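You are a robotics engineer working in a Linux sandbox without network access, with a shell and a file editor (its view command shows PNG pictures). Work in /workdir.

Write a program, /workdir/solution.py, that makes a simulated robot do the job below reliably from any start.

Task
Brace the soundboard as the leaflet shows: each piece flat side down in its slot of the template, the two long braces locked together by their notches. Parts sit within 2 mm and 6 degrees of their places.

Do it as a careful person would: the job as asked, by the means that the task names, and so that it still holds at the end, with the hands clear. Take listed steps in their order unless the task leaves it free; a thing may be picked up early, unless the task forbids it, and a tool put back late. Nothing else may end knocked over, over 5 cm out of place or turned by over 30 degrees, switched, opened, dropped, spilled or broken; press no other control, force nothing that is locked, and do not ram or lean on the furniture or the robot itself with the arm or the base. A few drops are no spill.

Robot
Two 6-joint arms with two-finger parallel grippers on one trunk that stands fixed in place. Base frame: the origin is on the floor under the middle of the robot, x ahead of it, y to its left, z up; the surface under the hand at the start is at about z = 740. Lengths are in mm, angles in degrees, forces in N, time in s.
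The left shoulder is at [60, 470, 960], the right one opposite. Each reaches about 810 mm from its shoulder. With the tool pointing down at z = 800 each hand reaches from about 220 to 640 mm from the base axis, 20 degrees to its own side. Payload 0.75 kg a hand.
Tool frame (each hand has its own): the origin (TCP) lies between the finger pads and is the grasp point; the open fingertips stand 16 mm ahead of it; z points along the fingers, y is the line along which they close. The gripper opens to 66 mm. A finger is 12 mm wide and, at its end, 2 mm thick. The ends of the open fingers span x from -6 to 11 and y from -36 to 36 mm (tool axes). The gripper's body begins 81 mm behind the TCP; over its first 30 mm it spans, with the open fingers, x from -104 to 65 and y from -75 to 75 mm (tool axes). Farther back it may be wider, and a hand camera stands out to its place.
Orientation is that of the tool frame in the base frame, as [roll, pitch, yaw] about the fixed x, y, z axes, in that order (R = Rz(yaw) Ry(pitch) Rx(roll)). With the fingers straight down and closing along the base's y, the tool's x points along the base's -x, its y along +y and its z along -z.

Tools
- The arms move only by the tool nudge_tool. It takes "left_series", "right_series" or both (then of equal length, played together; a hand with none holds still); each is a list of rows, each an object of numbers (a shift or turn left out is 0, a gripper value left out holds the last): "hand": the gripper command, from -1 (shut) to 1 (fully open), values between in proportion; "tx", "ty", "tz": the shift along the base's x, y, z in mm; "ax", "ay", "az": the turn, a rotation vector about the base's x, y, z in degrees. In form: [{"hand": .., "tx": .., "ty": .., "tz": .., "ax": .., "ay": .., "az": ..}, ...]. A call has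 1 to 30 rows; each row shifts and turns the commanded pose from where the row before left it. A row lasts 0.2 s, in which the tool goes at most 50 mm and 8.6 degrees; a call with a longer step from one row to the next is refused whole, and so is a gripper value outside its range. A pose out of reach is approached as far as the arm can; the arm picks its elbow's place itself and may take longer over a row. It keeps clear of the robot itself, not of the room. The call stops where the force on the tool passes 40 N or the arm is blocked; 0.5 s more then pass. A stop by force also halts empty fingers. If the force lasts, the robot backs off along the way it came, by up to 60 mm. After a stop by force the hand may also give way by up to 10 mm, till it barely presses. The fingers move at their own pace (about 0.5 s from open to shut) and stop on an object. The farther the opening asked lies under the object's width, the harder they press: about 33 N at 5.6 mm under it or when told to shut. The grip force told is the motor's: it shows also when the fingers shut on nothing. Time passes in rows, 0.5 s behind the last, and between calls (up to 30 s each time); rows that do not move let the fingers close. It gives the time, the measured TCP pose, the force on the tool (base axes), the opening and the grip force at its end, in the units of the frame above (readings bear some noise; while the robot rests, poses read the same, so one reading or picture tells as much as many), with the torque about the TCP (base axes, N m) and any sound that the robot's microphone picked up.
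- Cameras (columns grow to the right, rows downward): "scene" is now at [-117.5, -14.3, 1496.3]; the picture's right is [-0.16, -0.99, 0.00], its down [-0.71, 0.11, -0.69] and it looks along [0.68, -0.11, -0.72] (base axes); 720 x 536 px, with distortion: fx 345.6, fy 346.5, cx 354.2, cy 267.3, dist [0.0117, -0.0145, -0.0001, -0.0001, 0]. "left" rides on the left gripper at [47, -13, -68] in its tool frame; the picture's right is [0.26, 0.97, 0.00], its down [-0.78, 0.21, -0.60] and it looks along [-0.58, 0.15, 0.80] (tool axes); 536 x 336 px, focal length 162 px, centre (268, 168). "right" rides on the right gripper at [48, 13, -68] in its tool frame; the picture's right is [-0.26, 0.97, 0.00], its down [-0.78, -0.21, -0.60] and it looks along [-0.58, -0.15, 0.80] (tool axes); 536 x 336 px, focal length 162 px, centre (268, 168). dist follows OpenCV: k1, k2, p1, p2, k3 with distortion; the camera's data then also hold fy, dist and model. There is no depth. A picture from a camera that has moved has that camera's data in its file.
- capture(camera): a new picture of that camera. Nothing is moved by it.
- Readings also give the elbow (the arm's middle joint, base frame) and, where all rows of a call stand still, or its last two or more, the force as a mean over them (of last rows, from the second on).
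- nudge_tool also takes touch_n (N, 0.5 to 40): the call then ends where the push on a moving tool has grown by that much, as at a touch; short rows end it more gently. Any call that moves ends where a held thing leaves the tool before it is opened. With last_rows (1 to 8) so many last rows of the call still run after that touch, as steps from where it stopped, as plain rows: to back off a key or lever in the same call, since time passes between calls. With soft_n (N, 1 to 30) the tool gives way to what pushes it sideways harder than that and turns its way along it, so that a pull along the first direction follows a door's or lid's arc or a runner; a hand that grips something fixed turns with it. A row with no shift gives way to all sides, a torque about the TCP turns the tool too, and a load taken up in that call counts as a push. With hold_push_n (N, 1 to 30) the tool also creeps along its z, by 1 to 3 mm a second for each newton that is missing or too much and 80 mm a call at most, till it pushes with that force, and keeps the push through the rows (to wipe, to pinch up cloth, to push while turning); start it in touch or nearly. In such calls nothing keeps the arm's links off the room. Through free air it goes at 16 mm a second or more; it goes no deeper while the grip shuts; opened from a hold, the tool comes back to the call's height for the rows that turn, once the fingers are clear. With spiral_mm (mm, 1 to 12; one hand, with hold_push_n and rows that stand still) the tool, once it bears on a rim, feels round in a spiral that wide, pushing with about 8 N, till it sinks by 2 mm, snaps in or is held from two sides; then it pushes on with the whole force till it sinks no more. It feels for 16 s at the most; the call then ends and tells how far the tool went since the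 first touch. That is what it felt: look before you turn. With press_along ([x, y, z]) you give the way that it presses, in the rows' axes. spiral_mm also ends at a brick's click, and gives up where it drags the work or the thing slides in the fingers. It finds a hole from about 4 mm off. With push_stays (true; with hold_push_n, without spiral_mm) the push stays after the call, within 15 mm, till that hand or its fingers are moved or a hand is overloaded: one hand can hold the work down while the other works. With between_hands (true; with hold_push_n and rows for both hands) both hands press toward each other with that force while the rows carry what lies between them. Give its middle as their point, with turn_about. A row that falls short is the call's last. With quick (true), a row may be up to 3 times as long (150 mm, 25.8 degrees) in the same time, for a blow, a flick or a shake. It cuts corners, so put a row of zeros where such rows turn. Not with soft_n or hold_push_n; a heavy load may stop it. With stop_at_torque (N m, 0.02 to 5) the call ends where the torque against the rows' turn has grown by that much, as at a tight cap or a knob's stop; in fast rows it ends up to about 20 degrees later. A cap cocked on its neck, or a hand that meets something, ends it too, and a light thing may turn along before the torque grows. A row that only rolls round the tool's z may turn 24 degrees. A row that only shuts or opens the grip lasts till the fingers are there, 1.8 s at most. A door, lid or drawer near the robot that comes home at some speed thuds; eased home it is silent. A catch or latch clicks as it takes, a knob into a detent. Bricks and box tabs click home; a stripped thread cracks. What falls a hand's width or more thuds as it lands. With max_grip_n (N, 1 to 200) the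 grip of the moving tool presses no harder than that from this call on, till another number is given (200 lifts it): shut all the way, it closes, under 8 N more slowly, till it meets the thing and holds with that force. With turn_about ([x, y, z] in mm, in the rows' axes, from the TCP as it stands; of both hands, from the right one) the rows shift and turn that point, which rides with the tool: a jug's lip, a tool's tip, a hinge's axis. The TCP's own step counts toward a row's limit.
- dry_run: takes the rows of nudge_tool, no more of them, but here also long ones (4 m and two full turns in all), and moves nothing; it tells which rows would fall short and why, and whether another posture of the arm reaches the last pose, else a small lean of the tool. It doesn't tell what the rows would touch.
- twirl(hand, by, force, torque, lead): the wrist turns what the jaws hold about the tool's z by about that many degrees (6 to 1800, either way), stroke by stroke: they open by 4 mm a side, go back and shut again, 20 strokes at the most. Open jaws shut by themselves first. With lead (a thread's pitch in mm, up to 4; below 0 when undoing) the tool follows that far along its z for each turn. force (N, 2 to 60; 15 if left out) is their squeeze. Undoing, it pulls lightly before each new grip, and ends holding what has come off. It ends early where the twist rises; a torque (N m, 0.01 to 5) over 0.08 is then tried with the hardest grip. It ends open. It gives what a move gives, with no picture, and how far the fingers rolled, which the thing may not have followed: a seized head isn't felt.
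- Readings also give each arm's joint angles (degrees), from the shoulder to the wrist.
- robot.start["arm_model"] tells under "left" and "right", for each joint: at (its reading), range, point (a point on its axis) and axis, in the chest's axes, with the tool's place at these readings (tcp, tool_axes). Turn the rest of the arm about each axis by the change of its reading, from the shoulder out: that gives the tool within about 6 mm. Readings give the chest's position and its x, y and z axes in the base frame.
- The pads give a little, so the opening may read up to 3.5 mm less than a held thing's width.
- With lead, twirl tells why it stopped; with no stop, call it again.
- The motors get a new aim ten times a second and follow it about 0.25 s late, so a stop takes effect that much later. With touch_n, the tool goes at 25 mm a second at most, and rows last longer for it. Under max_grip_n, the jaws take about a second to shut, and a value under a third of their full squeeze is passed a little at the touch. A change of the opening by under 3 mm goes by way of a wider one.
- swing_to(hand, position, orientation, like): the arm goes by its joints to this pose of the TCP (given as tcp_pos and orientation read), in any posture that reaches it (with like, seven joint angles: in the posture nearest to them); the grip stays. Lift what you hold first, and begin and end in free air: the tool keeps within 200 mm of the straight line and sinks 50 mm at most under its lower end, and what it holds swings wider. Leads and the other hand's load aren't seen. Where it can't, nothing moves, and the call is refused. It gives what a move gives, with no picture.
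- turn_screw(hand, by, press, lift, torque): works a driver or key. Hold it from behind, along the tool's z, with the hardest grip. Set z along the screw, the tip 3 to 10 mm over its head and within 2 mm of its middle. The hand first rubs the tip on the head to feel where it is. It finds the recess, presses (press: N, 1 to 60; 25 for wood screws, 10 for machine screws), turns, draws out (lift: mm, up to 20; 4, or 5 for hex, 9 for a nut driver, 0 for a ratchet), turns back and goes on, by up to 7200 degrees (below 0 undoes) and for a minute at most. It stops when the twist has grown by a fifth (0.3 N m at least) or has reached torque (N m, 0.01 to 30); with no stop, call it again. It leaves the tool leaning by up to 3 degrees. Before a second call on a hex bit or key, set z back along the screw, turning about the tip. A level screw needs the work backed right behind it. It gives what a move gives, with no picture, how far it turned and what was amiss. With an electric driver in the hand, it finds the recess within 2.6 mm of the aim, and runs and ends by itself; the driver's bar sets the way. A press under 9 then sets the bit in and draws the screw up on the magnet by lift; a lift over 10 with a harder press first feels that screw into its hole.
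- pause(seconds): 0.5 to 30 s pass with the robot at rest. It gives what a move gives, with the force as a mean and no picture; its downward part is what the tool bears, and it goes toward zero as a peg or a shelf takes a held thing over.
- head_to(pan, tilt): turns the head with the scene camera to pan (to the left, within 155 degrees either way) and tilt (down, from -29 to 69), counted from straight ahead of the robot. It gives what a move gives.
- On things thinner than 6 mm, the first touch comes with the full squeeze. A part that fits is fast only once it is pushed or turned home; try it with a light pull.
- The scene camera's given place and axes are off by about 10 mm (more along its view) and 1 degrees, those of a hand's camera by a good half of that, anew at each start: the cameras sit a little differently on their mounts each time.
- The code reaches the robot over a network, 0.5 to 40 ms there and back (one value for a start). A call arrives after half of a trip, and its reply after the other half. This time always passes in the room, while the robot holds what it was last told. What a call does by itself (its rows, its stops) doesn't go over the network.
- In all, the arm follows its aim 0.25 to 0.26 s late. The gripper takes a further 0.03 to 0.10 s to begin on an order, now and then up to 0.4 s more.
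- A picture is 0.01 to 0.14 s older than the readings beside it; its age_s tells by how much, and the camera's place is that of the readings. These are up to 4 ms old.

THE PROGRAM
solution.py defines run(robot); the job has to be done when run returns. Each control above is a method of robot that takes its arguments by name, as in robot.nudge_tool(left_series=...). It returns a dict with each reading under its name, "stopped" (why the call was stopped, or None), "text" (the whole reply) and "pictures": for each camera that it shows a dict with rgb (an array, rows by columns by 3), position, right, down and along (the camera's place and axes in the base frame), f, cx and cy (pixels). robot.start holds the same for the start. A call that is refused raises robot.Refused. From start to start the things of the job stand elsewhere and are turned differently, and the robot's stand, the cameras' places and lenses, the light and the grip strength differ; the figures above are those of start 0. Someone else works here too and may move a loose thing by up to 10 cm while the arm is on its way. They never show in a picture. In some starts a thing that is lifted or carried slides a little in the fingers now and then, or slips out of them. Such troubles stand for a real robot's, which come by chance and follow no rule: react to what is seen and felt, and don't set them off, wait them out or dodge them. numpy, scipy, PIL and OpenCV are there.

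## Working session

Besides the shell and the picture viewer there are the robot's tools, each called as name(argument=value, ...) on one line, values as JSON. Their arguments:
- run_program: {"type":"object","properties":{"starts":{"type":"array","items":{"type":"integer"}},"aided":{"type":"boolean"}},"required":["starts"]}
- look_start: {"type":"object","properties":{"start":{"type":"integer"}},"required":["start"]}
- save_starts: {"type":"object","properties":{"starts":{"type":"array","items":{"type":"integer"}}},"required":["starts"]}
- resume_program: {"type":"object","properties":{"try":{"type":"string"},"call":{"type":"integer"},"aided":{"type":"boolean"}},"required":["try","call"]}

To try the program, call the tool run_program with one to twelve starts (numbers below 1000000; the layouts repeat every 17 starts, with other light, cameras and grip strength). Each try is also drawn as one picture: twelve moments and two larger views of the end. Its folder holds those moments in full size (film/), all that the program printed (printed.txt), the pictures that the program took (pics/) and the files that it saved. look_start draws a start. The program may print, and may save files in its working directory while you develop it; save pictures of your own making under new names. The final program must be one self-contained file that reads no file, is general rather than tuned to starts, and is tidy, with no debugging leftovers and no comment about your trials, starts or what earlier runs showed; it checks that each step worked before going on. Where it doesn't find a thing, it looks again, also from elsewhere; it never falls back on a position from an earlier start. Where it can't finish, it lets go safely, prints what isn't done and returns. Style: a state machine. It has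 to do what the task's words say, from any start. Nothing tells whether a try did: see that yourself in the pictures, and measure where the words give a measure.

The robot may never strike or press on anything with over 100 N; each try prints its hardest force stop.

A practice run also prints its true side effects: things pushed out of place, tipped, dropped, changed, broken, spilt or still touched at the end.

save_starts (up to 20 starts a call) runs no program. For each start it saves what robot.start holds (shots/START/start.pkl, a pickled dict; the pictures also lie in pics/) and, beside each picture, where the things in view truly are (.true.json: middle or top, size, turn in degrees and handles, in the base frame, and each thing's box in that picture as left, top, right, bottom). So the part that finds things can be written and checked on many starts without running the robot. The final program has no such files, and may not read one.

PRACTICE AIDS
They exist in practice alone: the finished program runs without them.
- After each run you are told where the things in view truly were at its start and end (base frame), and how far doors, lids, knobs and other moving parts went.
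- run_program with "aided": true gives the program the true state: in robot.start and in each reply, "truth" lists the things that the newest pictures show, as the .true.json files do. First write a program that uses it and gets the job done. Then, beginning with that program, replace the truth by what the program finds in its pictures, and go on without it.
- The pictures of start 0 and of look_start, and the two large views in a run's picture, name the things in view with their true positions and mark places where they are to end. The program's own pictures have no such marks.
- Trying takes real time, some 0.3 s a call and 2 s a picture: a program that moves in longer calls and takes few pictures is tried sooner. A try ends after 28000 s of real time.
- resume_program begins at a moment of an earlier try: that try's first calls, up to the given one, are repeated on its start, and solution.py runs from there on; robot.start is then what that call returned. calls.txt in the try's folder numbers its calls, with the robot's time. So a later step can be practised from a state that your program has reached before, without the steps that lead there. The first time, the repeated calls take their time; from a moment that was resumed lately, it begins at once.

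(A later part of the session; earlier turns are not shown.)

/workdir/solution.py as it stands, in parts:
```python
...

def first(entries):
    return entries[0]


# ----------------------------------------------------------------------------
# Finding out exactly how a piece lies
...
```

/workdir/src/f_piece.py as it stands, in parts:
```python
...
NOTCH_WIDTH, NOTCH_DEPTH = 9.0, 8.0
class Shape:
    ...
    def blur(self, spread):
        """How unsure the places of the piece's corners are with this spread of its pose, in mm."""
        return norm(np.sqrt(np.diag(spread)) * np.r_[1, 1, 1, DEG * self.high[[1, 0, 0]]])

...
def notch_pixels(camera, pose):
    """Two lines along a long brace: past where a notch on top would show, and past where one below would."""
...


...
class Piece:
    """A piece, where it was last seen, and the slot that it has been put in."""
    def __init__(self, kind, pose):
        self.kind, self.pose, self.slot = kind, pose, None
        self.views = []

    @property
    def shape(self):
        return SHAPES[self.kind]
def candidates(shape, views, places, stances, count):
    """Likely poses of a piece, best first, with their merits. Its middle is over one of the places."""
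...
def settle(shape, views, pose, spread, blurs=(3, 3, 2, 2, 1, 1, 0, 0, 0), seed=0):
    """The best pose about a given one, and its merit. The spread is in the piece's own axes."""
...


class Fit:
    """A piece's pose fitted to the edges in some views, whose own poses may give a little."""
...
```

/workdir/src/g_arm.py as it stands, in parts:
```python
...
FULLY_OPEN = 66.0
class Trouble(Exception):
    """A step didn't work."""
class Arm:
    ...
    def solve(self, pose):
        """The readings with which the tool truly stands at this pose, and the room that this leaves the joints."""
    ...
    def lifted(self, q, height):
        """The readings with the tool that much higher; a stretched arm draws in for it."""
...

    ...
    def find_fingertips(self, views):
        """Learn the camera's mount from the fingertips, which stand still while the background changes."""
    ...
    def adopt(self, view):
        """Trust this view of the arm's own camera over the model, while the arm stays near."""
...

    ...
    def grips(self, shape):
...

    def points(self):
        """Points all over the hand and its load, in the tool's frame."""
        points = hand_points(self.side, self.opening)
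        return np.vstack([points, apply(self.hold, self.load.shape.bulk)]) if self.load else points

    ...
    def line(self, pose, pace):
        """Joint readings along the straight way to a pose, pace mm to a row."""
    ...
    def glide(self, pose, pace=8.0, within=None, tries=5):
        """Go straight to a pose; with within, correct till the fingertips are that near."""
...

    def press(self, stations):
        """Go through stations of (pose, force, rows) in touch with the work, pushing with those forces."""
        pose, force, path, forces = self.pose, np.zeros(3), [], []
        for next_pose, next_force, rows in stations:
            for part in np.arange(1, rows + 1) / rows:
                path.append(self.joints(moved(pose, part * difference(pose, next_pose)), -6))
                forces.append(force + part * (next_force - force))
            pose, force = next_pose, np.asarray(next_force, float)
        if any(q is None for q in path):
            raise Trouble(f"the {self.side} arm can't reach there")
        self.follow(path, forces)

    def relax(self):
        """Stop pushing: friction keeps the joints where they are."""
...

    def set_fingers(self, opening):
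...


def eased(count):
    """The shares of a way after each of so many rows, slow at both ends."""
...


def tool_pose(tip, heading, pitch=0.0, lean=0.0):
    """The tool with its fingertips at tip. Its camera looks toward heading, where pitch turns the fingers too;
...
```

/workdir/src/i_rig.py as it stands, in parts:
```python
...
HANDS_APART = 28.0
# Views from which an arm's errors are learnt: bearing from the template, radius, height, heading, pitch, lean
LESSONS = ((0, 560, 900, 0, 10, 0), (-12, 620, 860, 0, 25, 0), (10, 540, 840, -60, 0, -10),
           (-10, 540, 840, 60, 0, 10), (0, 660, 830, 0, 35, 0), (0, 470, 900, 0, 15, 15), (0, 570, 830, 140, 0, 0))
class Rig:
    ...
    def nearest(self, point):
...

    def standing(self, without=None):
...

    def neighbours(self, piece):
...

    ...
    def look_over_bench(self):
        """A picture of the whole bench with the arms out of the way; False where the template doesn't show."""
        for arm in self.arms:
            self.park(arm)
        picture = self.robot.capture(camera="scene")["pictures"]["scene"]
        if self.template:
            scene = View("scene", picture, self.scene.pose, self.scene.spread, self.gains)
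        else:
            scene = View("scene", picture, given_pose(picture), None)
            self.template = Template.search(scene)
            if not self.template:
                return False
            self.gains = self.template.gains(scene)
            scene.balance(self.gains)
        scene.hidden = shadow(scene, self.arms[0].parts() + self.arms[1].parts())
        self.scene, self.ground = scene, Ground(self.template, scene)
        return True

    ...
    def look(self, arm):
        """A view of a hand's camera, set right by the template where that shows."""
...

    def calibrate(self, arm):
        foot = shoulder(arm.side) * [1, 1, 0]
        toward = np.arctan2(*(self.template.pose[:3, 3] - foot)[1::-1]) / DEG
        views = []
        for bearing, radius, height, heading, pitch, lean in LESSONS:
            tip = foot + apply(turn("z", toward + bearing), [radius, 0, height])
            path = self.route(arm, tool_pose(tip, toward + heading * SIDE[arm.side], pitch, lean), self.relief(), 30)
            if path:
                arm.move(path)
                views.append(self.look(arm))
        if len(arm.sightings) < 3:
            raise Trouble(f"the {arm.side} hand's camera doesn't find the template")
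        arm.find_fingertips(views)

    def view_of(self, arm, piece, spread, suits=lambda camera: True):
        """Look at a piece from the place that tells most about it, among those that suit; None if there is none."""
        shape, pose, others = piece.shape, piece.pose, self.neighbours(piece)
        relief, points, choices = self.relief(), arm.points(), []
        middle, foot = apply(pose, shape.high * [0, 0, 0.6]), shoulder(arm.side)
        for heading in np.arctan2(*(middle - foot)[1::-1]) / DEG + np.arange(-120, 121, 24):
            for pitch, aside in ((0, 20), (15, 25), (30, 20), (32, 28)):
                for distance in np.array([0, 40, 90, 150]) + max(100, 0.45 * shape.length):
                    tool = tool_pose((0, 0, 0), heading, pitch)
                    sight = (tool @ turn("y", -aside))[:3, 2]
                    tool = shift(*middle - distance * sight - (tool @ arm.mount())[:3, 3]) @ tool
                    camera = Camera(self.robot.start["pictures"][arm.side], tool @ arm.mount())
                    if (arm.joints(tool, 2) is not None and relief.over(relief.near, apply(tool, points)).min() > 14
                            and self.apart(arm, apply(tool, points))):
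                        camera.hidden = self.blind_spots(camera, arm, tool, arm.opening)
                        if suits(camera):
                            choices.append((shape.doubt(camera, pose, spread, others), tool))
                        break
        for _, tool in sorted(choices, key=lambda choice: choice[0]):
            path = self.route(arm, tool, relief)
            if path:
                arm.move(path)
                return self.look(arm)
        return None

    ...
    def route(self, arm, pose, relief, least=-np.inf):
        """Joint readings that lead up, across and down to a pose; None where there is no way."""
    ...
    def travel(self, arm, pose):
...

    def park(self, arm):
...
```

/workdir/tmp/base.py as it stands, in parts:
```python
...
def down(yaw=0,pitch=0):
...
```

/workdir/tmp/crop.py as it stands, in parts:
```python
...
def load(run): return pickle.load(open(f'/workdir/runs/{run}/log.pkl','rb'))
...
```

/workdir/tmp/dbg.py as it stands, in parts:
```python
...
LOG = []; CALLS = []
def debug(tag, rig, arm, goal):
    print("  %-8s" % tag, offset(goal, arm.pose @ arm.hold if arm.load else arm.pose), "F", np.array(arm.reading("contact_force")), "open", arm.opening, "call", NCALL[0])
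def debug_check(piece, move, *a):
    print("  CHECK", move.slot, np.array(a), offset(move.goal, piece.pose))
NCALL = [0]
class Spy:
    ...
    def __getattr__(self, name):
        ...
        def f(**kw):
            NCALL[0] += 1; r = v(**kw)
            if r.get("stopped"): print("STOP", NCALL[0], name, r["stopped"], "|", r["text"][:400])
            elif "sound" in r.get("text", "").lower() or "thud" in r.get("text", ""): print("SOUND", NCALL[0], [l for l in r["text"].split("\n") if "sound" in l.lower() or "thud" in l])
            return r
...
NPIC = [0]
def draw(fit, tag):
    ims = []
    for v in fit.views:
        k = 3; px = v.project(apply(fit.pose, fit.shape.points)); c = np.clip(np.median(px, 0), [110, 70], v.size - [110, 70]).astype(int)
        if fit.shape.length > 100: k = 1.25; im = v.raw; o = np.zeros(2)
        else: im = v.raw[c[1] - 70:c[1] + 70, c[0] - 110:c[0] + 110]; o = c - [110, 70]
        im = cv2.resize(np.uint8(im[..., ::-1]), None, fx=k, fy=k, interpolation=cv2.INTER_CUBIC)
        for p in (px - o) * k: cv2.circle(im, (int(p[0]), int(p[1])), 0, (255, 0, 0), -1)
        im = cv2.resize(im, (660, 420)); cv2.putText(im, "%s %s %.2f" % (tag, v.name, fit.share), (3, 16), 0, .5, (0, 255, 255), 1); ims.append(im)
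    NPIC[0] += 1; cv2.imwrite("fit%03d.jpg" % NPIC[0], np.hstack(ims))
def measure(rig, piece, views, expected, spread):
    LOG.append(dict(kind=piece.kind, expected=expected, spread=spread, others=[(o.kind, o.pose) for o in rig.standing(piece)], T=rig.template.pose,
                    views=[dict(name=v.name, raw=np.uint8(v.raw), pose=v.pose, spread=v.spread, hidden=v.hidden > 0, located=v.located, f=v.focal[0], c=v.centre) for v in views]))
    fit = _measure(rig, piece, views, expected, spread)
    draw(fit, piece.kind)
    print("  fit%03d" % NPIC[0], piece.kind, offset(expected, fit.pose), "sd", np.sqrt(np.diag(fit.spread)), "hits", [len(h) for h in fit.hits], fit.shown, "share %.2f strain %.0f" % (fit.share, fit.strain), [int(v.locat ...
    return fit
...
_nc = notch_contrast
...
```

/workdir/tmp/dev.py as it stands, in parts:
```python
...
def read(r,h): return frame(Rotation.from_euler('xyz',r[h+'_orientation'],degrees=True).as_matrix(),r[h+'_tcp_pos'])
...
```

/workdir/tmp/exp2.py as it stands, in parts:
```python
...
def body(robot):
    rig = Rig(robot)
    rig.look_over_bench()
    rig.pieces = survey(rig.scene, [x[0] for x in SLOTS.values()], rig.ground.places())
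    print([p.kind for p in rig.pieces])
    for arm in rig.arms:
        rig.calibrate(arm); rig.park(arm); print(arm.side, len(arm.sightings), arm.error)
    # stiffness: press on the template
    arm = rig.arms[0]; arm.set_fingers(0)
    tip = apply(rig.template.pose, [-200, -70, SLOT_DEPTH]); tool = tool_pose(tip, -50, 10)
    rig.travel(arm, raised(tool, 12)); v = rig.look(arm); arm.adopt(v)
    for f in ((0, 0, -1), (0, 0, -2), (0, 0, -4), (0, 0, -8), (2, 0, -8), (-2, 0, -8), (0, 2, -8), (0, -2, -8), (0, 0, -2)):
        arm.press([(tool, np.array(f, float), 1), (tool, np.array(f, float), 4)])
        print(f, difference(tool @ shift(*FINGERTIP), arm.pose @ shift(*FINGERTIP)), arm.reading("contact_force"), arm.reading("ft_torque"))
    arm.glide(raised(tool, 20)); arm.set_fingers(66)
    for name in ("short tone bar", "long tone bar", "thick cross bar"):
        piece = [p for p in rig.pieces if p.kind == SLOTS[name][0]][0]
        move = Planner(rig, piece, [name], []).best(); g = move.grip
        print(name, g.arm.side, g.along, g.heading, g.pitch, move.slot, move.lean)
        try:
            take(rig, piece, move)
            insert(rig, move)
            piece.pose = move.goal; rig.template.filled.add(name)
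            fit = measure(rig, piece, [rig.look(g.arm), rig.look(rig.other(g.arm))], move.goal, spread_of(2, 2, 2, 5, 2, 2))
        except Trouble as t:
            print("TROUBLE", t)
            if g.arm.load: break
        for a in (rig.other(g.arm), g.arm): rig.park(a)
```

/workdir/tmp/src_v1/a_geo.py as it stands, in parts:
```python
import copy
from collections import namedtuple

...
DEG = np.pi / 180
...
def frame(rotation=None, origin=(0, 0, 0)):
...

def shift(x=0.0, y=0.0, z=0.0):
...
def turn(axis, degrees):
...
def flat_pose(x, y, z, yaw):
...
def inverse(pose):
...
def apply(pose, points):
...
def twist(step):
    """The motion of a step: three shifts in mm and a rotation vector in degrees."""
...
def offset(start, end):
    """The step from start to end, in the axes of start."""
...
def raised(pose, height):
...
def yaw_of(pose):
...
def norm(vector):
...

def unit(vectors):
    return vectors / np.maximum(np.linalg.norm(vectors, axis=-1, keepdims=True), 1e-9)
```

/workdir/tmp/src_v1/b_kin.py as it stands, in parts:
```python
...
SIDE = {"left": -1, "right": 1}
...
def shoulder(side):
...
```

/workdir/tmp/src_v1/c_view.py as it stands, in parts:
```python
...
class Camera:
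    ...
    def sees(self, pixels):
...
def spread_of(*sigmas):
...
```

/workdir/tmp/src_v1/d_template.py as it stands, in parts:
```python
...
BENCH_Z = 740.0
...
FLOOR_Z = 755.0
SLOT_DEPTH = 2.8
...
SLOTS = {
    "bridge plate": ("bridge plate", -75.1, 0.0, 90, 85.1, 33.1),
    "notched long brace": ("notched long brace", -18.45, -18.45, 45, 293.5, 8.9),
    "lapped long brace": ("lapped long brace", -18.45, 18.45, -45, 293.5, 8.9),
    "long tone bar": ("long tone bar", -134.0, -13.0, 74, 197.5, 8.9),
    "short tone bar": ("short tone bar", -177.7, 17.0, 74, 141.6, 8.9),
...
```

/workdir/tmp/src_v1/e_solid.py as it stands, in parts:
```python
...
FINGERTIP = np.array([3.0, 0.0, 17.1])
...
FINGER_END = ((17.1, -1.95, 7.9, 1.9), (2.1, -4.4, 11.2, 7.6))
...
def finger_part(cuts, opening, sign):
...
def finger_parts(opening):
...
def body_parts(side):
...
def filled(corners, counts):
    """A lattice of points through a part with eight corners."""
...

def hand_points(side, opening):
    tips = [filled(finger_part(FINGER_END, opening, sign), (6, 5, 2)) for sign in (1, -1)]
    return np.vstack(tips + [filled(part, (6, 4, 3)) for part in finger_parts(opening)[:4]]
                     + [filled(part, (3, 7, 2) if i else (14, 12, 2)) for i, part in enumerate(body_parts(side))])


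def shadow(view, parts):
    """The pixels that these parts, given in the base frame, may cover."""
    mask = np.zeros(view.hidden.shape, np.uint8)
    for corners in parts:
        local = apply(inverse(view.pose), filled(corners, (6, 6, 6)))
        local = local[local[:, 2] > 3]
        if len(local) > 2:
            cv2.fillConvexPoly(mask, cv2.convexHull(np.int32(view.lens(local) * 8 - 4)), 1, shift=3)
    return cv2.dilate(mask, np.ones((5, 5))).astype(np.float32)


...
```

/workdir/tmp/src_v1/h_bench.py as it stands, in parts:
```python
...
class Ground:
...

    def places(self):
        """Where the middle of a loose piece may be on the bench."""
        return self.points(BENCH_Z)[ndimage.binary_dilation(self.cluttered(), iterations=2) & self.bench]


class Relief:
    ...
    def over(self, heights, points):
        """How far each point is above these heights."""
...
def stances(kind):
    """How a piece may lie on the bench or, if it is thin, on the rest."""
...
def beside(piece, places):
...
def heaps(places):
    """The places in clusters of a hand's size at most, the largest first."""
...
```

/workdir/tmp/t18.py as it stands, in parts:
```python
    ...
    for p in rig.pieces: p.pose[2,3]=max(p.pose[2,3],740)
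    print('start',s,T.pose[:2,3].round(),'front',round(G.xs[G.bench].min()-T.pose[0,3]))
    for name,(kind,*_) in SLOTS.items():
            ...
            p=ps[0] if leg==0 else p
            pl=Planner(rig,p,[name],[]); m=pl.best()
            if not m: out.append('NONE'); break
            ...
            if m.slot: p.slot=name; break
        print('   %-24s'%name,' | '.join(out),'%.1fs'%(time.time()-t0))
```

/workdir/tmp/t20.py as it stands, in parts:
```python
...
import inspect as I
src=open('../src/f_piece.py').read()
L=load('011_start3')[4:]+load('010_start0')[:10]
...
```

```bash
cd /workdir; python - <<'E'
p='src/e_solid.py'; s=open(p).read()
a=s.index('def hand_points'); b=s.index('def shadow')
s=s[:a]+'''def finger_points(opening):
    return np.vstack([filled(finger_part(FINGER_END, opening, sign), (6, 5, 2)) for sign in (1, -1)]
                     + [filled(part, (6, 4, 3)) for part in finger_parts(opening)[:4]])


def body_points(side):
    return np.vstack([filled(part, (3, 7, 2) if i else (14, 12, 2)) for i, part in enumerate(body_parts(side))])


'''+s[b:]
open(p,'w').write(s)
p='src/g_arm.py'; s=open(p).read()
s=s.replace('''        points = hand_points(self.side, self.opening)
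''','''        points = np.vstack([finger_points(self.opening), body_points(self.side)])
''')
s=s.replace('''    def press(self, stations):''','''    def rise(self, height):
        self.move([self.lifted(self.q, height * part) for part in eased(int(height / 3.5) + 1)])

    def press(self, stations):''')
open(p,'w').write(s)
p='src/f_piece.py'; s=open(p).read()
s=s.replace('''        self.views = []

    @property
    def shape''','''        self.views, self.told_apart = [], False

    @property
    def shape''')
open(p,'w').write(s)
p='src/a_geo.py'; s=open(p).read()
s=s.replace('''def unit(vectors):''','''def first(entries):
    return entries[0]


def unit(vectors):''')
open(p,'w').write(s)
E
cat > src/j_plan.py <<'E'
# ----------------------------------------------------------------------------
# Choosing a hand and a grip. What one grip can't carry to its slot is set down
# on the way, where either hand can take it again.
# ----------------------------------------------------------------------------

TAKING_GAP, LEAVING_GAP = 13.0, 5.0
THIN_DIP = 12.0
RELAY_COST = 3.0

# The grip, the tool's pose for taking in the piece's frame, the slot (None for a stop on the way),
# the piece's pose there, and how far it still leans when it is let go
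Move = namedtuple("Move", "grip taking slot goal lean")


class Grip:
    """How a hand holds a piece: the tool's pose in the piece's frame."""

    def __init__(self, arm, shape, along, heading, pitch):
        self.arm, self.shape, self.along, self.heading, self.pitch = arm, shape, along, heading, pitch
        self.tip = np.array([along, 0, (1.2 if shape.thin else 5.5) + 5 * abs(np.sin(pitch * DEG))])
        self.pose = tool_pose(self.tip, heading, pitch)
        self.cost = ((pitch - 8) / 28) ** 2 + (along / ((0.5 if shape.thin else 0.2) * shape.length)) ** 2

    def askew(self, skew, lean):
        """The tool's pose for taking the piece askew; the closing fingers bring it into line."""
        deeper = shift(z=-self.shape.thin * self.shape.width / 2 * abs(np.tan(lean * DEG)))
        return deeper @ shift(*self.tip) @ turn("z", skew) @ turn("x", lean) @ shift(*-self.tip) @ self.pose


def tipped(shape, lean=0.0, pitch=0.0):
    """A piece tipped onto the edge or the corner that the two turns bring down."""
    corner = np.array([np.sign(pitch) * shape.length / 2, -np.sign(lean) * shape.width / 2, 0])
    return shift(*corner) @ turn("x", lean) @ turn("y", pitch) @ shift(*-corner)


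def dips(shape, tool, last_lean):
    """The leans and pitches that bring one corner of a held piece down first."""
    lean = 8.0 if shape.notch == "down" else np.arctan((2.0 if shape.thin else 1.3) / (shape.width - 1.6)) / DEG
    leans = [np.sign(last_lean) * max(lean, abs(last_lean))] if last_lean else [lean, -lean]
    if shape.thin:
        levers = [(end, shape.length / 2 - end * apply(tool, FINGERTIP)[0]) for end in (1, -1)]
        pitches = [end * np.arcsin(THIN_DIP / lever) / DEG for end, lever in levers if lever > 0.33 * shape.length]
    else:
        pitches = np.array([1, -1]) * (0.01 if shape.notch == "down" else 2) / shape.length / DEG
    return [(lean, pitch) for lean in leans for pitch in pitches]


class Planner:
    """Finds the cheapest next move of a piece toward a slot."""

    def __init__(self, rig, piece, slot):
        self.rig, self.piece, self.slot = rig, piece, slot
        self.shape = shape = piece.shape
        self.relief = rig.relief(piece)
        alongs = ((-40, -20, 0) if shape.notch else (0,) if shape.length < 60
                  else (-30, -20, -10, 0, 10, 20, 30) if shape.thin else (-24, -12, 0, 12, 24))
        self.grips = [Grip(arm, shape, along, heading, pitch) for arm in rig.arms for along in alongs
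                      for heading in (0, 180) for pitch in (-24, -12, 0, 10, 20, 28, 35, 41)]
        self.fingers = {gap: finger_points(shape.width + gap) for gap in (LEAVING_GAP, TAKING_GAP, TAKING_GAP + 6)}
        self.bodies = {arm: body_points(arm.side) for arm in rig.arms}
        self.goals = [rig.template.slot(slot) @ turn("z", yaw) for yaw in ((0,) if shape.notch else (0, 180))]
        self.ends = {grip: self.inserting(grip) for grip in self.grips}

    def awkwardness(self, arm, tool, gap, slack=0.5):
        """The cost of a pose of the tool; the fingertips may be planned into what is known by the slack."""
        room, relief = arm.solve(tool)[1], self.relief
        if room < 1:
            return np.inf
        fingers = apply(tool, self.fingers[gap])
        if (relief.over(relief.known, fingers).min() < -slack
                or relief.over(relief.near, apply(tool, self.bodies[arm])).min() < 9):
            return np.inf
        wider = apply(tool, self.fingers[TAKING_GAP + 6 if gap == TAKING_GAP else TAKING_GAP])
        crowded = (relief.over(relief.likely, fingers) < -0.5).sum() + 0.5 * (relief.over(relief.likely, wider) < -0.5).sum()
        return 6 / room + (0.08 if self.shape.thin else 0.02) * crowded

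    def taking(self, grip, pose, square=False):
        """The least cost of taking the piece at a pose, the tool's pose for it in the piece's frame, and its lean."""
        shape, roll = self.shape, np.arcsin(pose[2, 1]) / DEG
        ways = [(0, 0)]
        if shape.length < 60 and not square:
            ways = [(skew, lean) for skew in (0, -15, 15, -30, 30) for lean in (0, -10, 10, -18, 18, -25, 25)]
        elif abs(roll) > (25 if shape.thin else 6):
            ways = [(0, -share * roll) for share in ((0.45, 0.6) if shape.thin else (0.5, 1))]
        best = np.inf, None, 0
        for cost, skew, lean in sorted(((skew / 20) ** 2 + (lean / 10) ** 2, skew, lean) for skew, lean in ways):
            if cost < best[0]:
                tool = grip.askew(skew, lean)
                slack = shape.height - 2.2 + 0.15 * abs(lean) if shape.thin else 0.5
                best = min(best, (cost + self.awkwardness(grip.arm, pose @ tool, TAKING_GAP, slack), tool, lean), key=first)
        return best

    def inserting(self, grip):
        """The least cost of putting the piece in its slot, the goal, and the lean that it takes."""
        shape, best = self.shape, (np.inf, None, 0)
        for lean in (0, -8, 8, -14, 14, -20, 20, -26, 26, -30, 30) if shape.length < 60 else (0,):
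            for goal in self.goals:
                for way in dips(shape, grip.pose, 0) if shape.thin else [(lean, 0)]:
                    cost = (lean / 7) ** 2 + (way[1] / 20) ** 2
                    if cost < best[0]:
                        cost += self.awkwardness(grip.arm, goal @ tipped(shape, *way) @ grip.pose, LEAVING_GAP)
                        best = min(best, (cost, goal, lean), key=first)
        return best

    def resting_places(self):
        """Poses on the bench before the board, or on the template, where the piece would lie flat."""
        shape, ground = self.shape, self.rig.ground
        for x in range(-200, 121, 40):
            for y in (-190, -120, -90, -60):
                for yaw in range(0, 360 if shape.notch else 180, 45):
                    pose = self.rig.template.pose @ flat_pose(x, y, 0, yaw)
                    cells = ground.cells(apply(pose, shape.bulk * (1 + 5 / shape.high)))
                    heights = self.relief.likely[cells] - SLOT_DEPTH * ground.slots[cells]
                    top = heights.max()
                    if (top in (BENCH_Z, FLOOR_Z + SLOT_DEPTH) and ground.bench[cells].all()
                            and (heights == top).mean() > (0.75 if shape.thin else 0.99)):
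                        yield raised(pose, top - FLOOR_Z)

    def stops(self, takes):
        """The moves to a resting place with one of these (cost, grip, tool), and their costs as far as the slot."""
        onward = [grip for grip in self.grips if self.ends[grip][0] < np.inf]
        for place in self.resting_places():
            rest = min((grip.cost + self.ends[grip][0] + self.taking(grip, place, True)[0] for grip in onward), default=np.inf)
            for cost, grip, tool in takes if rest < np.inf else []:
                cost += RELAY_COST + rest + self.awkwardness(grip.arm, place @ grip.pose, LEAVING_GAP)
                yield cost, Move(grip, tool, None, place, 0)

    def best(self, shunned=()):
        """The cost and the move, or None for it; shunned are grips that have failed."""
        takes, moves = [], [(np.inf, None)]
        for grip in self.grips:
            cost, tool, lean = self.taking(grip, self.piece.pose)
            if cost < np.inf:
                cost += grip.cost + sum(1 + 2 * (other.along == grip.along) for other in shunned
                                        if other.arm is grip.arm and abs(other.along - grip.along) < 15)
                takes.append((cost, grip, tool))
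                if not (self.shape.thin and lean):
                    moves.append((cost + self.ends[grip][0], Move(grip, tool, self.slot, *self.ends[grip][1:])))
        if min(map(first, moves)) > RELAY_COST + min(map(first, takes), default=np.inf):
            moves += self.stops(takes)
        return min(moves, key=first)

    def aside(self, move):
        """The move that sets the piece down from the grip in which it is held, or None."""
        return min([(np.inf, None), *self.stops([(0, move.grip, move.taking)])], key=first)[1]


E
cat > src/k_skill.py <<'E'
# ----------------------------------------------------------------------------
# Finding out exactly how a piece lies
# ----------------------------------------------------------------------------

LYING = spread_of(4, 4, 0.7, 1, 0.3, 4)
ANYHOW = spread_of(4, 4, 4, 8, 5, 5)
IN_HAND = spread_of(3, 0.4, 1.5, 0.8, 3, 0.5)
IN_SLOT = spread_of(2, 2, 2, 5, 2, 2)


class Lost(Trouble):
    """A piece isn't where it was thought to be."""

    def __init__(self, piece):
        super().__init__(f"the {piece.kind} isn't where it should be")


def measure(rig, piece, views, expected, spread):
    """The piece's pose by these views, searched for about the expected one."""
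    shape, others = piece.shape, rig.neighbours(piece)
    fit = Fit(shape, views, expected, expected, spread, others)
    for seed in range(2):
        if fit.share > 0.85:
            break
        start = settle(shape, views, expected, spread * (1 + 2 * seed), seed=seed)[0]
        fit = max(fit, Fit(shape, views, start, expected, spread, others), key=lambda each: each.worth)
    return fit


def sure(fit, piece):
    if fit.share < 0.55:
        raise Lost(piece)
    return fit


def another_view(rig, piece, spread, views):
    """These views and, where there is a place for it, one more from elsewhere."""
    arm = rig.nearest(piece.pose[:3, 3])
    rig.park(rig.other(arm))
    view = rig.view_of(arm, piece, spread, lambda camera: all(norm(camera.eye - other.eye) > 70 for other in views))
    return views + [view] if view else views


def hunt(rig, piece, places):
    """Look closely for a piece over these places, however it may lie; whether it is there."""
    views = []
    for _ in range(3):
        views = another_view(rig, piece, ANYHOW, views)
    found = candidates(piece.shape, views + [rig.scene], places, stances(piece.kind), 4) if views else []
    fit = max((measure(rig, piece, views, pose, ANYHOW) for pose, _ in found), key=lambda each: each.worth, default=None)
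    if not fit or fit.share < 0.7:
        return False
    piece.pose, piece.views = fit.pose, views
    return True


def from_the_side(piece, camera):
    x, y, z = apply(inverse(piece.pose), camera.eye)
    return abs(y) > max(0.6 * z, 1.2 * abs(x))


def examine(rig, piece):
    """Look closely at a piece that stands upright; of a long brace, find which way it lies."""
    arm, notch = rig.nearest(piece.pose[:3, 3]), piece.shape.notch
    rig.park(rig.other(arm))
    view = rig.view_of(arm, piece, LYING, lambda camera: not notch or from_the_side(piece, camera))
    if not view:
        raise Lost(piece)
    fits = [measure(rig, piece, [view], piece.pose @ turn("z", yaw), LYING) for yaw in ((0, 180) if notch else (0,))]
    fit = sure(max(fits, key=lambda each: each.worth), piece)
    piece.pose, piece.views = fit.pose, [view]
    if notch and not any(other.told_apart for other in rig.pieces):
        tell_apart(rig, piece, arm, fit.views[0])


def tell_apart(rig, piece, arm, view):
    """See whether this long brace has its notch on top or below; the other one is of the other kind."""
    def shows_notch(camera):
        return from_the_side(piece, camera) and camera.sees(notch_pixels(camera, piece.pose)).all()

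    if not shows_notch(view):
        view = rig.view_of(arm, piece, LYING, shows_notch)
        if not view:
            raise Trouble("the notch can't be looked at")
        view = sure(measure(rig, piece, [view], piece.pose, spread_of(*[0.01] * 6)), piece).views[0]
    above, below = notch_contrasts(view, piece.pose)
    for other in rig.pieces:
        if other.shape.notch:
            other.kind = "notched long brace" if (above > below) == (other is piece) else "lapped long brace"
            other.told_apart = True


def inspect(rig, arm, second_view=lambda spread: None):
    """Measure how the piece lies in the hand, by the hand's own camera and a second view."""
    piece, own = arm.load, rig.look(arm)
    arm.adopt(own)
    expected = piece.pose = arm.pose @ arm.hold
    fit = measure(rig, piece, [own], expected, IN_HAND)
    view = second_view(fit.spread)
    if view:
        fit = measure(rig, piece, [own, view], expected, IN_HAND)
    arm.adopt(sure(fit, piece).views[0])
    piece.pose, arm.hold = fit.pose, inverse(arm.pose) @ fit.pose


def misfit(shape, pose, goal):
    """How far a piece's corners are off their places at most, sideways, and their heights over them, lowest first."""
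    corners = shape.corners[::2]
    miss = apply(inverse(goal) @ pose, corners) - corners
    return abs(miss[:, :2]).max(), np.sort(miss[:, 2])


def seated(rig, piece, views):
    """Whether a piece lies on the floor of its slot, as its pose says; more views are taken till that is clear."""
    goal = piece.pose
    for more in (2, 1, 0):
        fit = measure(rig, piece, views, goal, IN_SLOT)
        sideways, heights = misfit(piece.shape, fit.pose, goal)
        debug_check(piece, fit, goal, sideways, heights)
        if fit.share > 0.55 and sideways < 1.8 and heights[-1] < 1.4 and (piece.shape.blur(fit.spread) < 0.75 or not more):
            return True
        if more:
            views = another_view(rig, piece, fit.spread if fit.share > 0.55 else IN_SLOT, views)
    piece.pose, piece.views = fit.pose, views
    return not sure(fit, piece)


# ----------------------------------------------------------------------------
# Handling a piece
# ----------------------------------------------------------------------------

DOWN = np.array([0, 0, -1.0])


def take(rig, piece, move):
    arm, shape = move.grip.arm, piece.shape
    rig.park(rig.other(arm))
    rig.travel(arm, raised(piece.pose @ move.taking, 30))
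    spread = ANYHOW if piece.views[1:] else LYING
    fit = sure(measure(rig, piece, piece.views + [rig.look(arm)], piece.pose, spread), piece)
    if len(fit.hits[-1]) < 0.5 * fit.shown[-1]:
        raise Lost(piece)
    arm.adopt(fit.views[-1])
    piece.pose, piece.views = fit.pose, []
    tool, relief = piece.pose @ move.taking, rig.relief(piece)
    arm.set_fingers(shape.width + TAKING_GAP)
    sunk = -relief.over(relief.known, apply(tool, finger_points(arm.opening))).min()
    arm.glide(raised(tool, 16), within=1.5)
    arm.glide(raised(tool, max(sunk, 0)), pace=4, within=0.9 if shape.thin else 1.3, tries=3)
    if sunk > 0:
        arm.press([(tool, 2 * DOWN, 4)])
    debug("grasp", rig, arm, tool)
    if apply(arm.pose, FINGERTIP)[2] - apply(tool, FINGERTIP)[2] > max(sunk, 0) + (1.6 if shape.thin else 3):
        raise Trouble(f"something keeps the fingers off the {piece.kind}")
    arm.set_fingers(0)
    if not arm.grips(shape):
        raise Trouble(f"the fingers missed the {piece.kind}")
    seen = offset(move.taking, inverse(piece.pose) @ arm.pose)
    arm.load, arm.hold = piece, inverse(move.grip.pose @ twist(seen * [1, 0, 1, 0, 1, 0]))
    arm.rise(15)


def let_go(arm, pose):
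    """Open the fingers on a piece that will come to rest at this pose, and withdraw."""
    piece = arm.load
    arm.relax()
    arm.set_fingers(piece.shape.width + LEAVING_GAP)
    piece.pose, arm.load = pose, None
    arm.rise(22)
    arm.set_fingers(FULLY_OPEN)


def set_down(rig, arm, pose):
    tool = pose @ inverse(arm.hold)
    rig.park(rig.other(arm))
    rig.travel(arm, raised(tool, 14))
    arm.adopt(rig.look(arm))
    arm.glide(raised(tool, 6), pace=3, within=1.5)
    arm.press([(tool, 3 * DOWN, 8), (tool, 3 * DOWN, 2)])
    debug("down", rig, arm, pose)
    let_go(arm, pose)


class Insertion:
    """Dips a corner of a piece into its slot, pushes it into the slot's corner, and lays the piece flat."""

    def __init__(self, rig, move, attempt):
        self.rig, self.arm, self.goal, self.last_lean = rig, move.grip.arm, move.goal, move.lean
        self.shape = self.arm.load.shape
        relief = rig.relief()
        rooms = [(self.room(way, relief), way) for way in dips(self.shape, inverse(self.arm.hold), move.lean)]
        rooms = sorted((entry for entry in rooms if entry[0] > -3), reverse=True)
        if not rooms:
            raise Trouble(f"the {self.arm.load.kind} can't be put in from this grip")
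        self.lean, self.pitch = rooms[attempt % max(1, sum(room > 2 for room, _ in rooms))][1]
        self.along, self.across = np.sign(self.pitch) * self.goal[:3, 0], -np.sign(self.lean) * self.goal[:3, 1]

    def room(self, way, relief):
        """The room that this way of dipping leaves the joints; less where the fingers come close to other pieces."""
        low, high = self.tool(*way, (1, 1), 1), self.tool(*way, (2, 2), 13)
        close = relief.over(relief.known, apply(low, finger_points(self.arm.opening + 3))).min() < -0.5
        return min(self.arm.solve(low)[1], self.arm.solve(high)[1], 1 if close else np.inf)

    def tool(self, lean, pitch, inward=(0, 0), height=0.0):
        at = shift(-np.sign(pitch) * inward[0], np.sign(lean) * inward[1], height)
        return self.goal @ at @ tipped(self.shape, lean, pitch) @ inverse(self.arm.hold)

    def tipped_at(self, inward, height):
        return self.tool(self.lean, self.pitch, inward, height)

    def hover(self, inward, height):
        rig, arm = self.rig, self.arm
        rig.park(rig.other(arm))
        rig.travel(arm, self.tipped_at(inward, height + 7))
        inspect(rig, arm, lambda spread: rig.view_of(rig.other(arm), arm.load, spread))
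        arm.glide(self.tipped_at(inward, height + 3), pace=3, within=0.9 if inward[0] else 0.7)
        debug("hover", rig, arm, self.goal)

    def lay_thin(self):
        """Lead one end into the slot's end. The piece then turns flat between the fingers as they come down."""
        arm, along, across = self.arm, self.along, self.across
        self.hover((4, 2.5), SLOT_DEPTH)
        arm.press([(self.tipped_at((4, 2.5), 0.5), 1.5 * DOWN, 7),
                   (self.tipped_at((4, -0.5), 0.5), 1.5 * DOWN + 4 * across, 7),
                   (self.tool(0, self.pitch, (4, 0)), 2 * DOWN + 3 * across, 6),
                   (self.tool(0, self.pitch), 2 * DOWN + 3 * along + across, 7)])
        debug("corner", self.rig, arm, self.goal)
        tool = self.tool(0, self.pitch, (THIN_DIP * np.tan(abs(self.pitch) * DEG / 2), 0))
        over_template = apply(tool, finger_points(arm.opening))[:, 2].min() - FLOOR_Z - SLOT_DEPTH
        tool = raised(tool, -over_template)
        arm.press([(self.tool(0, self.pitch), 2 * DOWN + 3 * along + across, 1),
                   (tool, 4 * DOWN + 2 * along, 9), (tool, 6 * DOWN + 2 * along, 3)])
        debug("flat", self.rig, arm, tool @ arm.hold)

    def into_corner(self):
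        self.hover((2, 2), SLOT_DEPTH)
        self.arm.press([(self.tipped_at((2, 2), 1.5), 3.5 * DOWN, 7),
                        (self.tipped_at((0, 2), 1.5), 3.5 * DOWN + 4 * self.along, 6),
                        (self.tipped_at((0, 0), 0.5), 3.5 * DOWN + 2 * self.along + 4 * self.across, 7)])
        debug("corner", self.rig, self.arm, self.goal)

    def over_notch(self):
        """Lead the lapped brace into the other's notch, and feel along for its own."""
        arm, across = self.arm, self.across
        self.hover((0, 1.5), 2 * NOTCH_DEPTH)
        arm.press([(self.tipped_at((0, 1.5), 14.5), 3 * DOWN, 6),
                   (self.tipped_at((0, 0.5), 13), 3 * DOWN + 3 * across, 5),
                   (self.tipped_at((0, 0.5), 6), 3 * DOWN + 2 * across, 6)])
        for way in (1, -1, 2, -2, 3, -3):
            debug("notch", self.rig, arm, self.goal)
            if (inverse(self.goal) @ arm.pose @ arm.hold)[2, 3] < 5.5:
                break
            arm.press([(self.tipped_at((0, 0.5), 6), 3 * DOWN + across, 1),
                       (self.tipped_at((-way, 0.5), 6), 3 * DOWN + across + 1.5 * np.sign(way) * self.along, 8)])
        self.along = np.zeros(3)
        arm.press([(self.tipped_at((0, 1), 1.5), 3.5 * DOWN, 5), (self.tipped_at((0, 0.5), 1), 3.5 * DOWN + 3 * across, 4)])
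        debug("corner", self.rig, arm, self.goal)

    def stand_up(self):
        """Bring the brace upright in the slot's corner; whether it is in far enough to be let go."""
        rig, arm = self.rig, self.arm
        flat = self.tool(self.last_lean, 0)
        arm.press([(self.tipped_at((0, 0), 0.5), 3.5 * DOWN + 2 * self.along + 4 * self.across, 1),
                   (flat, 5 * DOWN + self.along + 1.5 * self.across, 8), (flat, 6 * DOWN, 3)])
        debug("flat", rig, arm, self.goal)
        arm.relax()
        inspect(rig, arm, lambda spread: rig.look(rig.other(arm)))
        debug("seen", rig, arm, self.goal)
        sideways, heights = misfit(self.shape, arm.load.pose, self.goal)
        return heights[:2].mean() < 1.9 and sideways < 1.8 + abs(self.last_lean) / 15 and (self.last_lean or heights[-1] < 2)

    def run(self):
        if self.shape.thin:
            self.lay_thin()
            return True
        if self.shape.notch == "down":
            self.over_notch()
        else:
            self.into_corner()
        return self.stand_up()


E
cat > src/l_job.py <<'E'
# ----------------------------------------------------------------------------
# The job, as a state machine: each state does one step and names the next
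# ----------------------------------------------------------------------------

MOST_EFFORT = 16
MOST_ATTEMPTS = 4
MOST_REVIEWS = 3


class Job:
    def __init__(self, robot):
        self.rig = Rig(robot)
        self.piece = self.move = self.last_place = None
        self.effort = self.attempts = self.reviews = 0
        self.shunned = []

    def run(self):
        state = self.prepare
        while state:
            try:
                state = state()
            except (Trouble, np.linalg.LinAlgError) as trouble:
                print(f"Setback: {trouble}")
                self.effort += 1
                if isinstance(trouble, Lost) and self.piece in self.rig.standing():
                    self.forget(self.piece)
                state = self.recover if self.effort < MOST_EFFORT + 6 else None
        print("Not done: " + ", ".join(self.open_slots()) if self.open_slots() else "All pieces are in their slots.")

    def open_slots(self):
        return [name for name in SLOTS if all(piece.slot != name for piece in self.rig.pieces)]

    def forget(self, piece):
        self.rig.pieces.remove(piece)
        self.last_place = piece.pose[:3, 3]

    def unexplained(self):
        places = self.rig.ground.places()
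        for piece in self.rig.pieces:
            places = beside(piece, places)
        return places

    def take_stock(self):
        missing = Counter(kind for kind, *_ in SLOTS.values()) - Counter(piece.kind for piece in self.rig.pieces)
        self.rig.pieces += survey(self.rig.scene, list(missing.elements()), self.unexplained())

    # The states

    def prepare(self):
        rig = self.rig
        if not rig.look_over_bench():
            raise Trouble("the template doesn't show")
        self.take_stock()
        for arm in rig.arms:
            rig.calibrate(arm)
            rig.park(arm)
        return self.survey

    def survey(self):
        self.piece = None
        self.rig.look_over_bench()
        self.take_stock()
        return self.choose if self.open_slots() else self.review

    def choose(self):
        """Of the pieces for the next slot, one that has been moved already, or else the handiest."""
        rig, slot = self.rig, self.open_slots()[0]
        pieces = [piece for piece in rig.pieces if piece.kind == SLOTS[slot][0] and not piece.slot]
        if not pieces:
            return self.search
        pieces = [piece for piece in pieces if piece.handled] or pieces
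        self.piece = min(pieces, key=lambda piece: Planner(rig, piece, slot).best()[0]) if pieces[1:] else pieces[0]
        return self.examine

    def search(self):
        kind, found = SLOTS[self.open_slots()[0]][0], list(heaps(self.unexplained()))
        if self.last_place is not None:
            found.sort(key=lambda places: np.linalg.norm(places - self.last_place, axis=1).min())
        for places in found:
            piece = Piece(kind, shift(*places.mean(0)))
            if hunt(self.rig, piece, places):
                self.rig.pieces.append(piece)
                self.piece = piece
                return self.plan
        self.effort += 3
        raise Trouble(f"the {kind} isn't to be found")

    def examine(self):
        rig, piece = self.rig, self.piece
        if not piece.shape.thin:
            examine(rig, piece)
        elif not hunt(rig, piece, rig.ground.about(piece.pose[:3, 3], 28)):
            raise Lost(piece)
        return self.plan if piece.kind == SLOTS[self.open_slots()[0]][0] else self.choose

    def plan(self):
        self.move = Planner(self.rig, self.piece, self.open_slots()[0]).best(self.shunned)[1]
        if not self.move:
            raise Trouble(f"no hand can bring the {self.piece.kind} to its slot")
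        return self.take

    def take(self):
        self.effort += 1
        if self.effort > MOST_EFFORT:
            return self.finish
        self.shunned.append(self.move.grip)
        take(self.rig, self.piece, self.move)
        self.shunned.pop()
        self.piece.handled, self.attempts = True, 0
        return self.insert if self.move.slot else self.set_down

    def set_down(self):
        set_down(self.rig, self.move.grip.arm, self.move.goal)
        return self.survey

    def insert(self):
        self.attempts += 1
        if not Insertion(self.rig, self.move, self.attempts - 1).run():
            raise Trouble(f"the {self.piece.kind} didn't go in")
        let_go(self.move.grip.arm, self.move.goal)
        return self.check

    def check(self):
        rig, piece = self.rig, self.piece
        if not seated(rig, piece, [rig.look(arm) for arm in rig.arms]):
            print(f"Setback: the {piece.kind} isn't seated")
            return self.plan
        piece.slot = self.move.slot
        rig.template.filled.add(piece.slot)
        self.effort, self.shunned, self.last_place = 0, [], None
        return self.survey

    def review(self):
        """Make sure that nothing has been knocked out of its slot."""
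        rig = self.rig
        self.reviews += 1
        views = [view for arm in rig.arms for view in rig.overviews(arm)]
        for self.piece in list(rig.pieces):
            piece, slot = self.piece, self.piece.slot
            piece.slot = None
            rig.template.filled.discard(slot)
            if not seated(rig, piece, views):
                print(f"Setback: the {piece.kind} has left its slot")
                return self.plan if self.reviews < MOST_REVIEWS else self.finish
            piece.slot = slot
            rig.template.filled.add(slot)
        return self.finish

    def recover(self):
        """Lift the hands off the work, and go on from what they hold."""
        rig = self.rig
        for arm in rig.arms:
            if arm.load and not arm.grips(arm.load.shape):
                arm.load.pose = arm.pose @ arm.hold
                self.forget(arm.load)
                arm.load = None
            if not arm.load and arm.opening < 5:
                arm.set_fingers(8)
            if arm.pose[2, 3] < FLOOR_Z + 45:
                arm.rise(22)
            if not arm.load:
                arm.set_fingers(FULLY_OPEN)
        if any(arm.load for arm in rig.arms):
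            again = self.move.slot and self.attempts < MOST_ATTEMPTS and self.effort < MOST_EFFORT
            return self.insert if again else self.put_aside
        if self.effort > MOST_EFFORT:
            return self.finish
        return self.survey if all(arm.fingertips for arm in rig.arms) else self.prepare

    def put_aside(self):
        """Set down a piece that doesn't go in from this grip; at worst, right where it is."""
        rig, arm = self.rig, self.move.grip.arm
        self.shunned.append(self.move.grip)
        move = Planner(rig, self.piece, self.open_slots()[0]).aside(self.move) if self.move.slot else None
        if not move:
            pose, relief = arm.pose @ arm.hold, rig.relief()
            pose = flat_pose(*pose[:3, 3], yaw_of(pose))
            move = self.move._replace(slot=None, goal=raised(pose, -relief.over(relief.known, apply(pose, self.piece.shape.bulk)).min()))
        self.move = move
        return self.set_down

    def finish(self):
        self.effort = max(self.effort, MOST_EFFORT + 1)
        for arm in self.rig.arms:
            self.rig.park(arm)
        return None


def run(robot):
    Job(robot).run()
E
python - <<'E'
p='/workdir/src/a_geo.py'; s=open(p).read()
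s=s.replace('from collections import namedtuple','from collections import Counter, namedtuple'); open(p,'w').write(s)
p='/workdir/src/f_piece.py'; s=open(p).read()
s=s.replace('self.views, self.told_apart = [], False','self.views, self.told_apart, self.handled = [], False, False'); open(p,'w').write(s)
p='/workdir/src/h_bench.py'; s=open(p).read()
s=s.replace('''    def places(self):''','''    def about(self, point, radius):
        """Places round a point, at the height of what is under it."""
        places = self.points(self.fixed[self.cells(point)])[::2, ::2].reshape(-1, 3)
        return places[np.linalg.norm(places[:, :2] - point[:2], axis=1) < radius]

    def places(self):'''); open(p,'w').write(s)
p='/workdir/src/i_rig.py'; s=open(p).read()
a=s.index('    def calibrate('); b=s.index('    def view_of(')
s=s[:a]+'''    def tour(self, arm, stations):
        """Views of the template from those stations that the arm can get to."""
        foot = shoulder(arm.side) * [1, 1, 0]
        toward = np.arctan2(*(self.template.pose[:3, 3] - foot)[1::-1]) / DEG
        views = []
        self.park(self.other(arm))
        for bearing, radius, height, heading, pitch, lean in stations:
            tip = foot + apply(turn("z", toward + bearing), [radius, 0, height])
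            path = self.route(arm, tool_pose(tip, toward + heading * SIDE[arm.side], pitch, lean), self.relief(), 30)
            if path:
                arm.move(path)
                views.append(self.look(arm))
        return views

    def calibrate(self, arm):
        views = self.tour(arm, LESSONS)
        if len(arm.sightings) < 3:
            raise Trouble(f"the {arm.side} hand's camera doesn't find the template")
        arm.find_fingertips(views)

'''+s[b:]
s=s.replace('''# Views from which an arm's errors are learnt: bearing from the template, radius, height, heading, pitch, lean
''','''# Stations over the template, as seen from a shoulder: bearing, radius, height, heading, pitch, lean
OVERVIEWS = ((-9, 500, 830, 0, 10, 0), (9, 500, 830, 0, 10, 0), (0, 600, 830, 0, 20, 0))
''')
open(p,'w').write(s)
p='/workdir/src/l_job.py'; s=open(p).read()
s=s.replace("rig.overviews(arm)","rig.tour(arm, OVERVIEWS)").replace('''            rig.calibrate(arm)
            rig.park(arm)
''','''            rig.calibrate(arm)
''')
open(p,'w').write(s)
p='/workdir/tmp/dbg.py'; s=open(p).read()
a=s.index('def debug_check'); b=s.index('NCALL = [0]')
s=s[:a]+'''def debug_check(piece, fit, goal, sideways, heights):
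    print("  CHECK", piece.kind, "side %.1f" % sideways, heights, "blur %.2f" % piece.shape.blur(fit.spread), "share %.2f" % fit.share, len(fit.views), offset(goal, fit.pose))
'''+s[b:]
a=s.index('_nc = '); b=s.index('T0 = ')
s=s[:a]+'''_nc = notch_contrasts
def notch_contrasts(view, pose):
    r = _nc(view, pose); print("  notch test", np.array(r)); return r
'''+s[b:]
s=s.replace('''r["stopped"], "|", r["text"][:400])''','''r["stopped"])''')
s=s.replace('''cv2.imwrite("fit%03d.jpg" % NPIC[0], np.hstack(ims))''','''cv2.imwrite("fit%03d.jpg" % NPIC[0], np.hstack(ims[-4:]))''')
s=s.replace('''    LOG.append(dict(kind=piece.kind''','''    for v in views:
        if not hasattr(v, "u8"): v.u8, v.hid = np.uint8(v.raw), v.hidden > 0
    LOG.append(dict(kind=piece.kind''').replace("raw=np.uint8(v.raw)","raw=v.u8").replace("hidden=v.hidden > 0","hidden=v.hid")
open(p,'w').write(s)
p='/workdir/tmp/t18.py'; s=open(p).read()
s=s.replace("pl=Planner(rig,p,[name],[]); m=pl.best()","cost,m=Planner(rig,p,name).best()").replace("pl.cost","cost")
s=s.replace("    print('start',s,","    print('start',s,",1).replace("        print('   %-24s'%name,' | '.join(out),'%.1fs'%(time.time()-t0))","        if len(out)>1 or 'NONE' in out or 'lean' in out[0] or 'plate' in name: print('   %-24s'%name,' | '.join(out),'%.1fs'%(time.time()-t0))")
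open(p,'w').write(s)
E
bash tmp/build.sh; cd tmp; time python t18.py 0 3 6 9 14 2>&1 | cut -c1-150
```

```text
start 0 [ 505. -125.] front -212
Traceback (most recent call last):
  File "/workdir/tmp/t18.py", line 19, in <module>
    cost,m=Planner(rig,p,name).best()
           ~~~~~~~~~~~~~~~~~~~~~~~~^^
  File "<string>", line 1508, in best
  File "<string>", line 1464, in taking
  File "<string>", line 1402, in askew
TypeError: The numpy boolean negative, the `-` operator, is not supported, use the `~` operator or the logical_not function instead.
real	0m3.211s
user	0m2.790s
sys	0m0.321s
```

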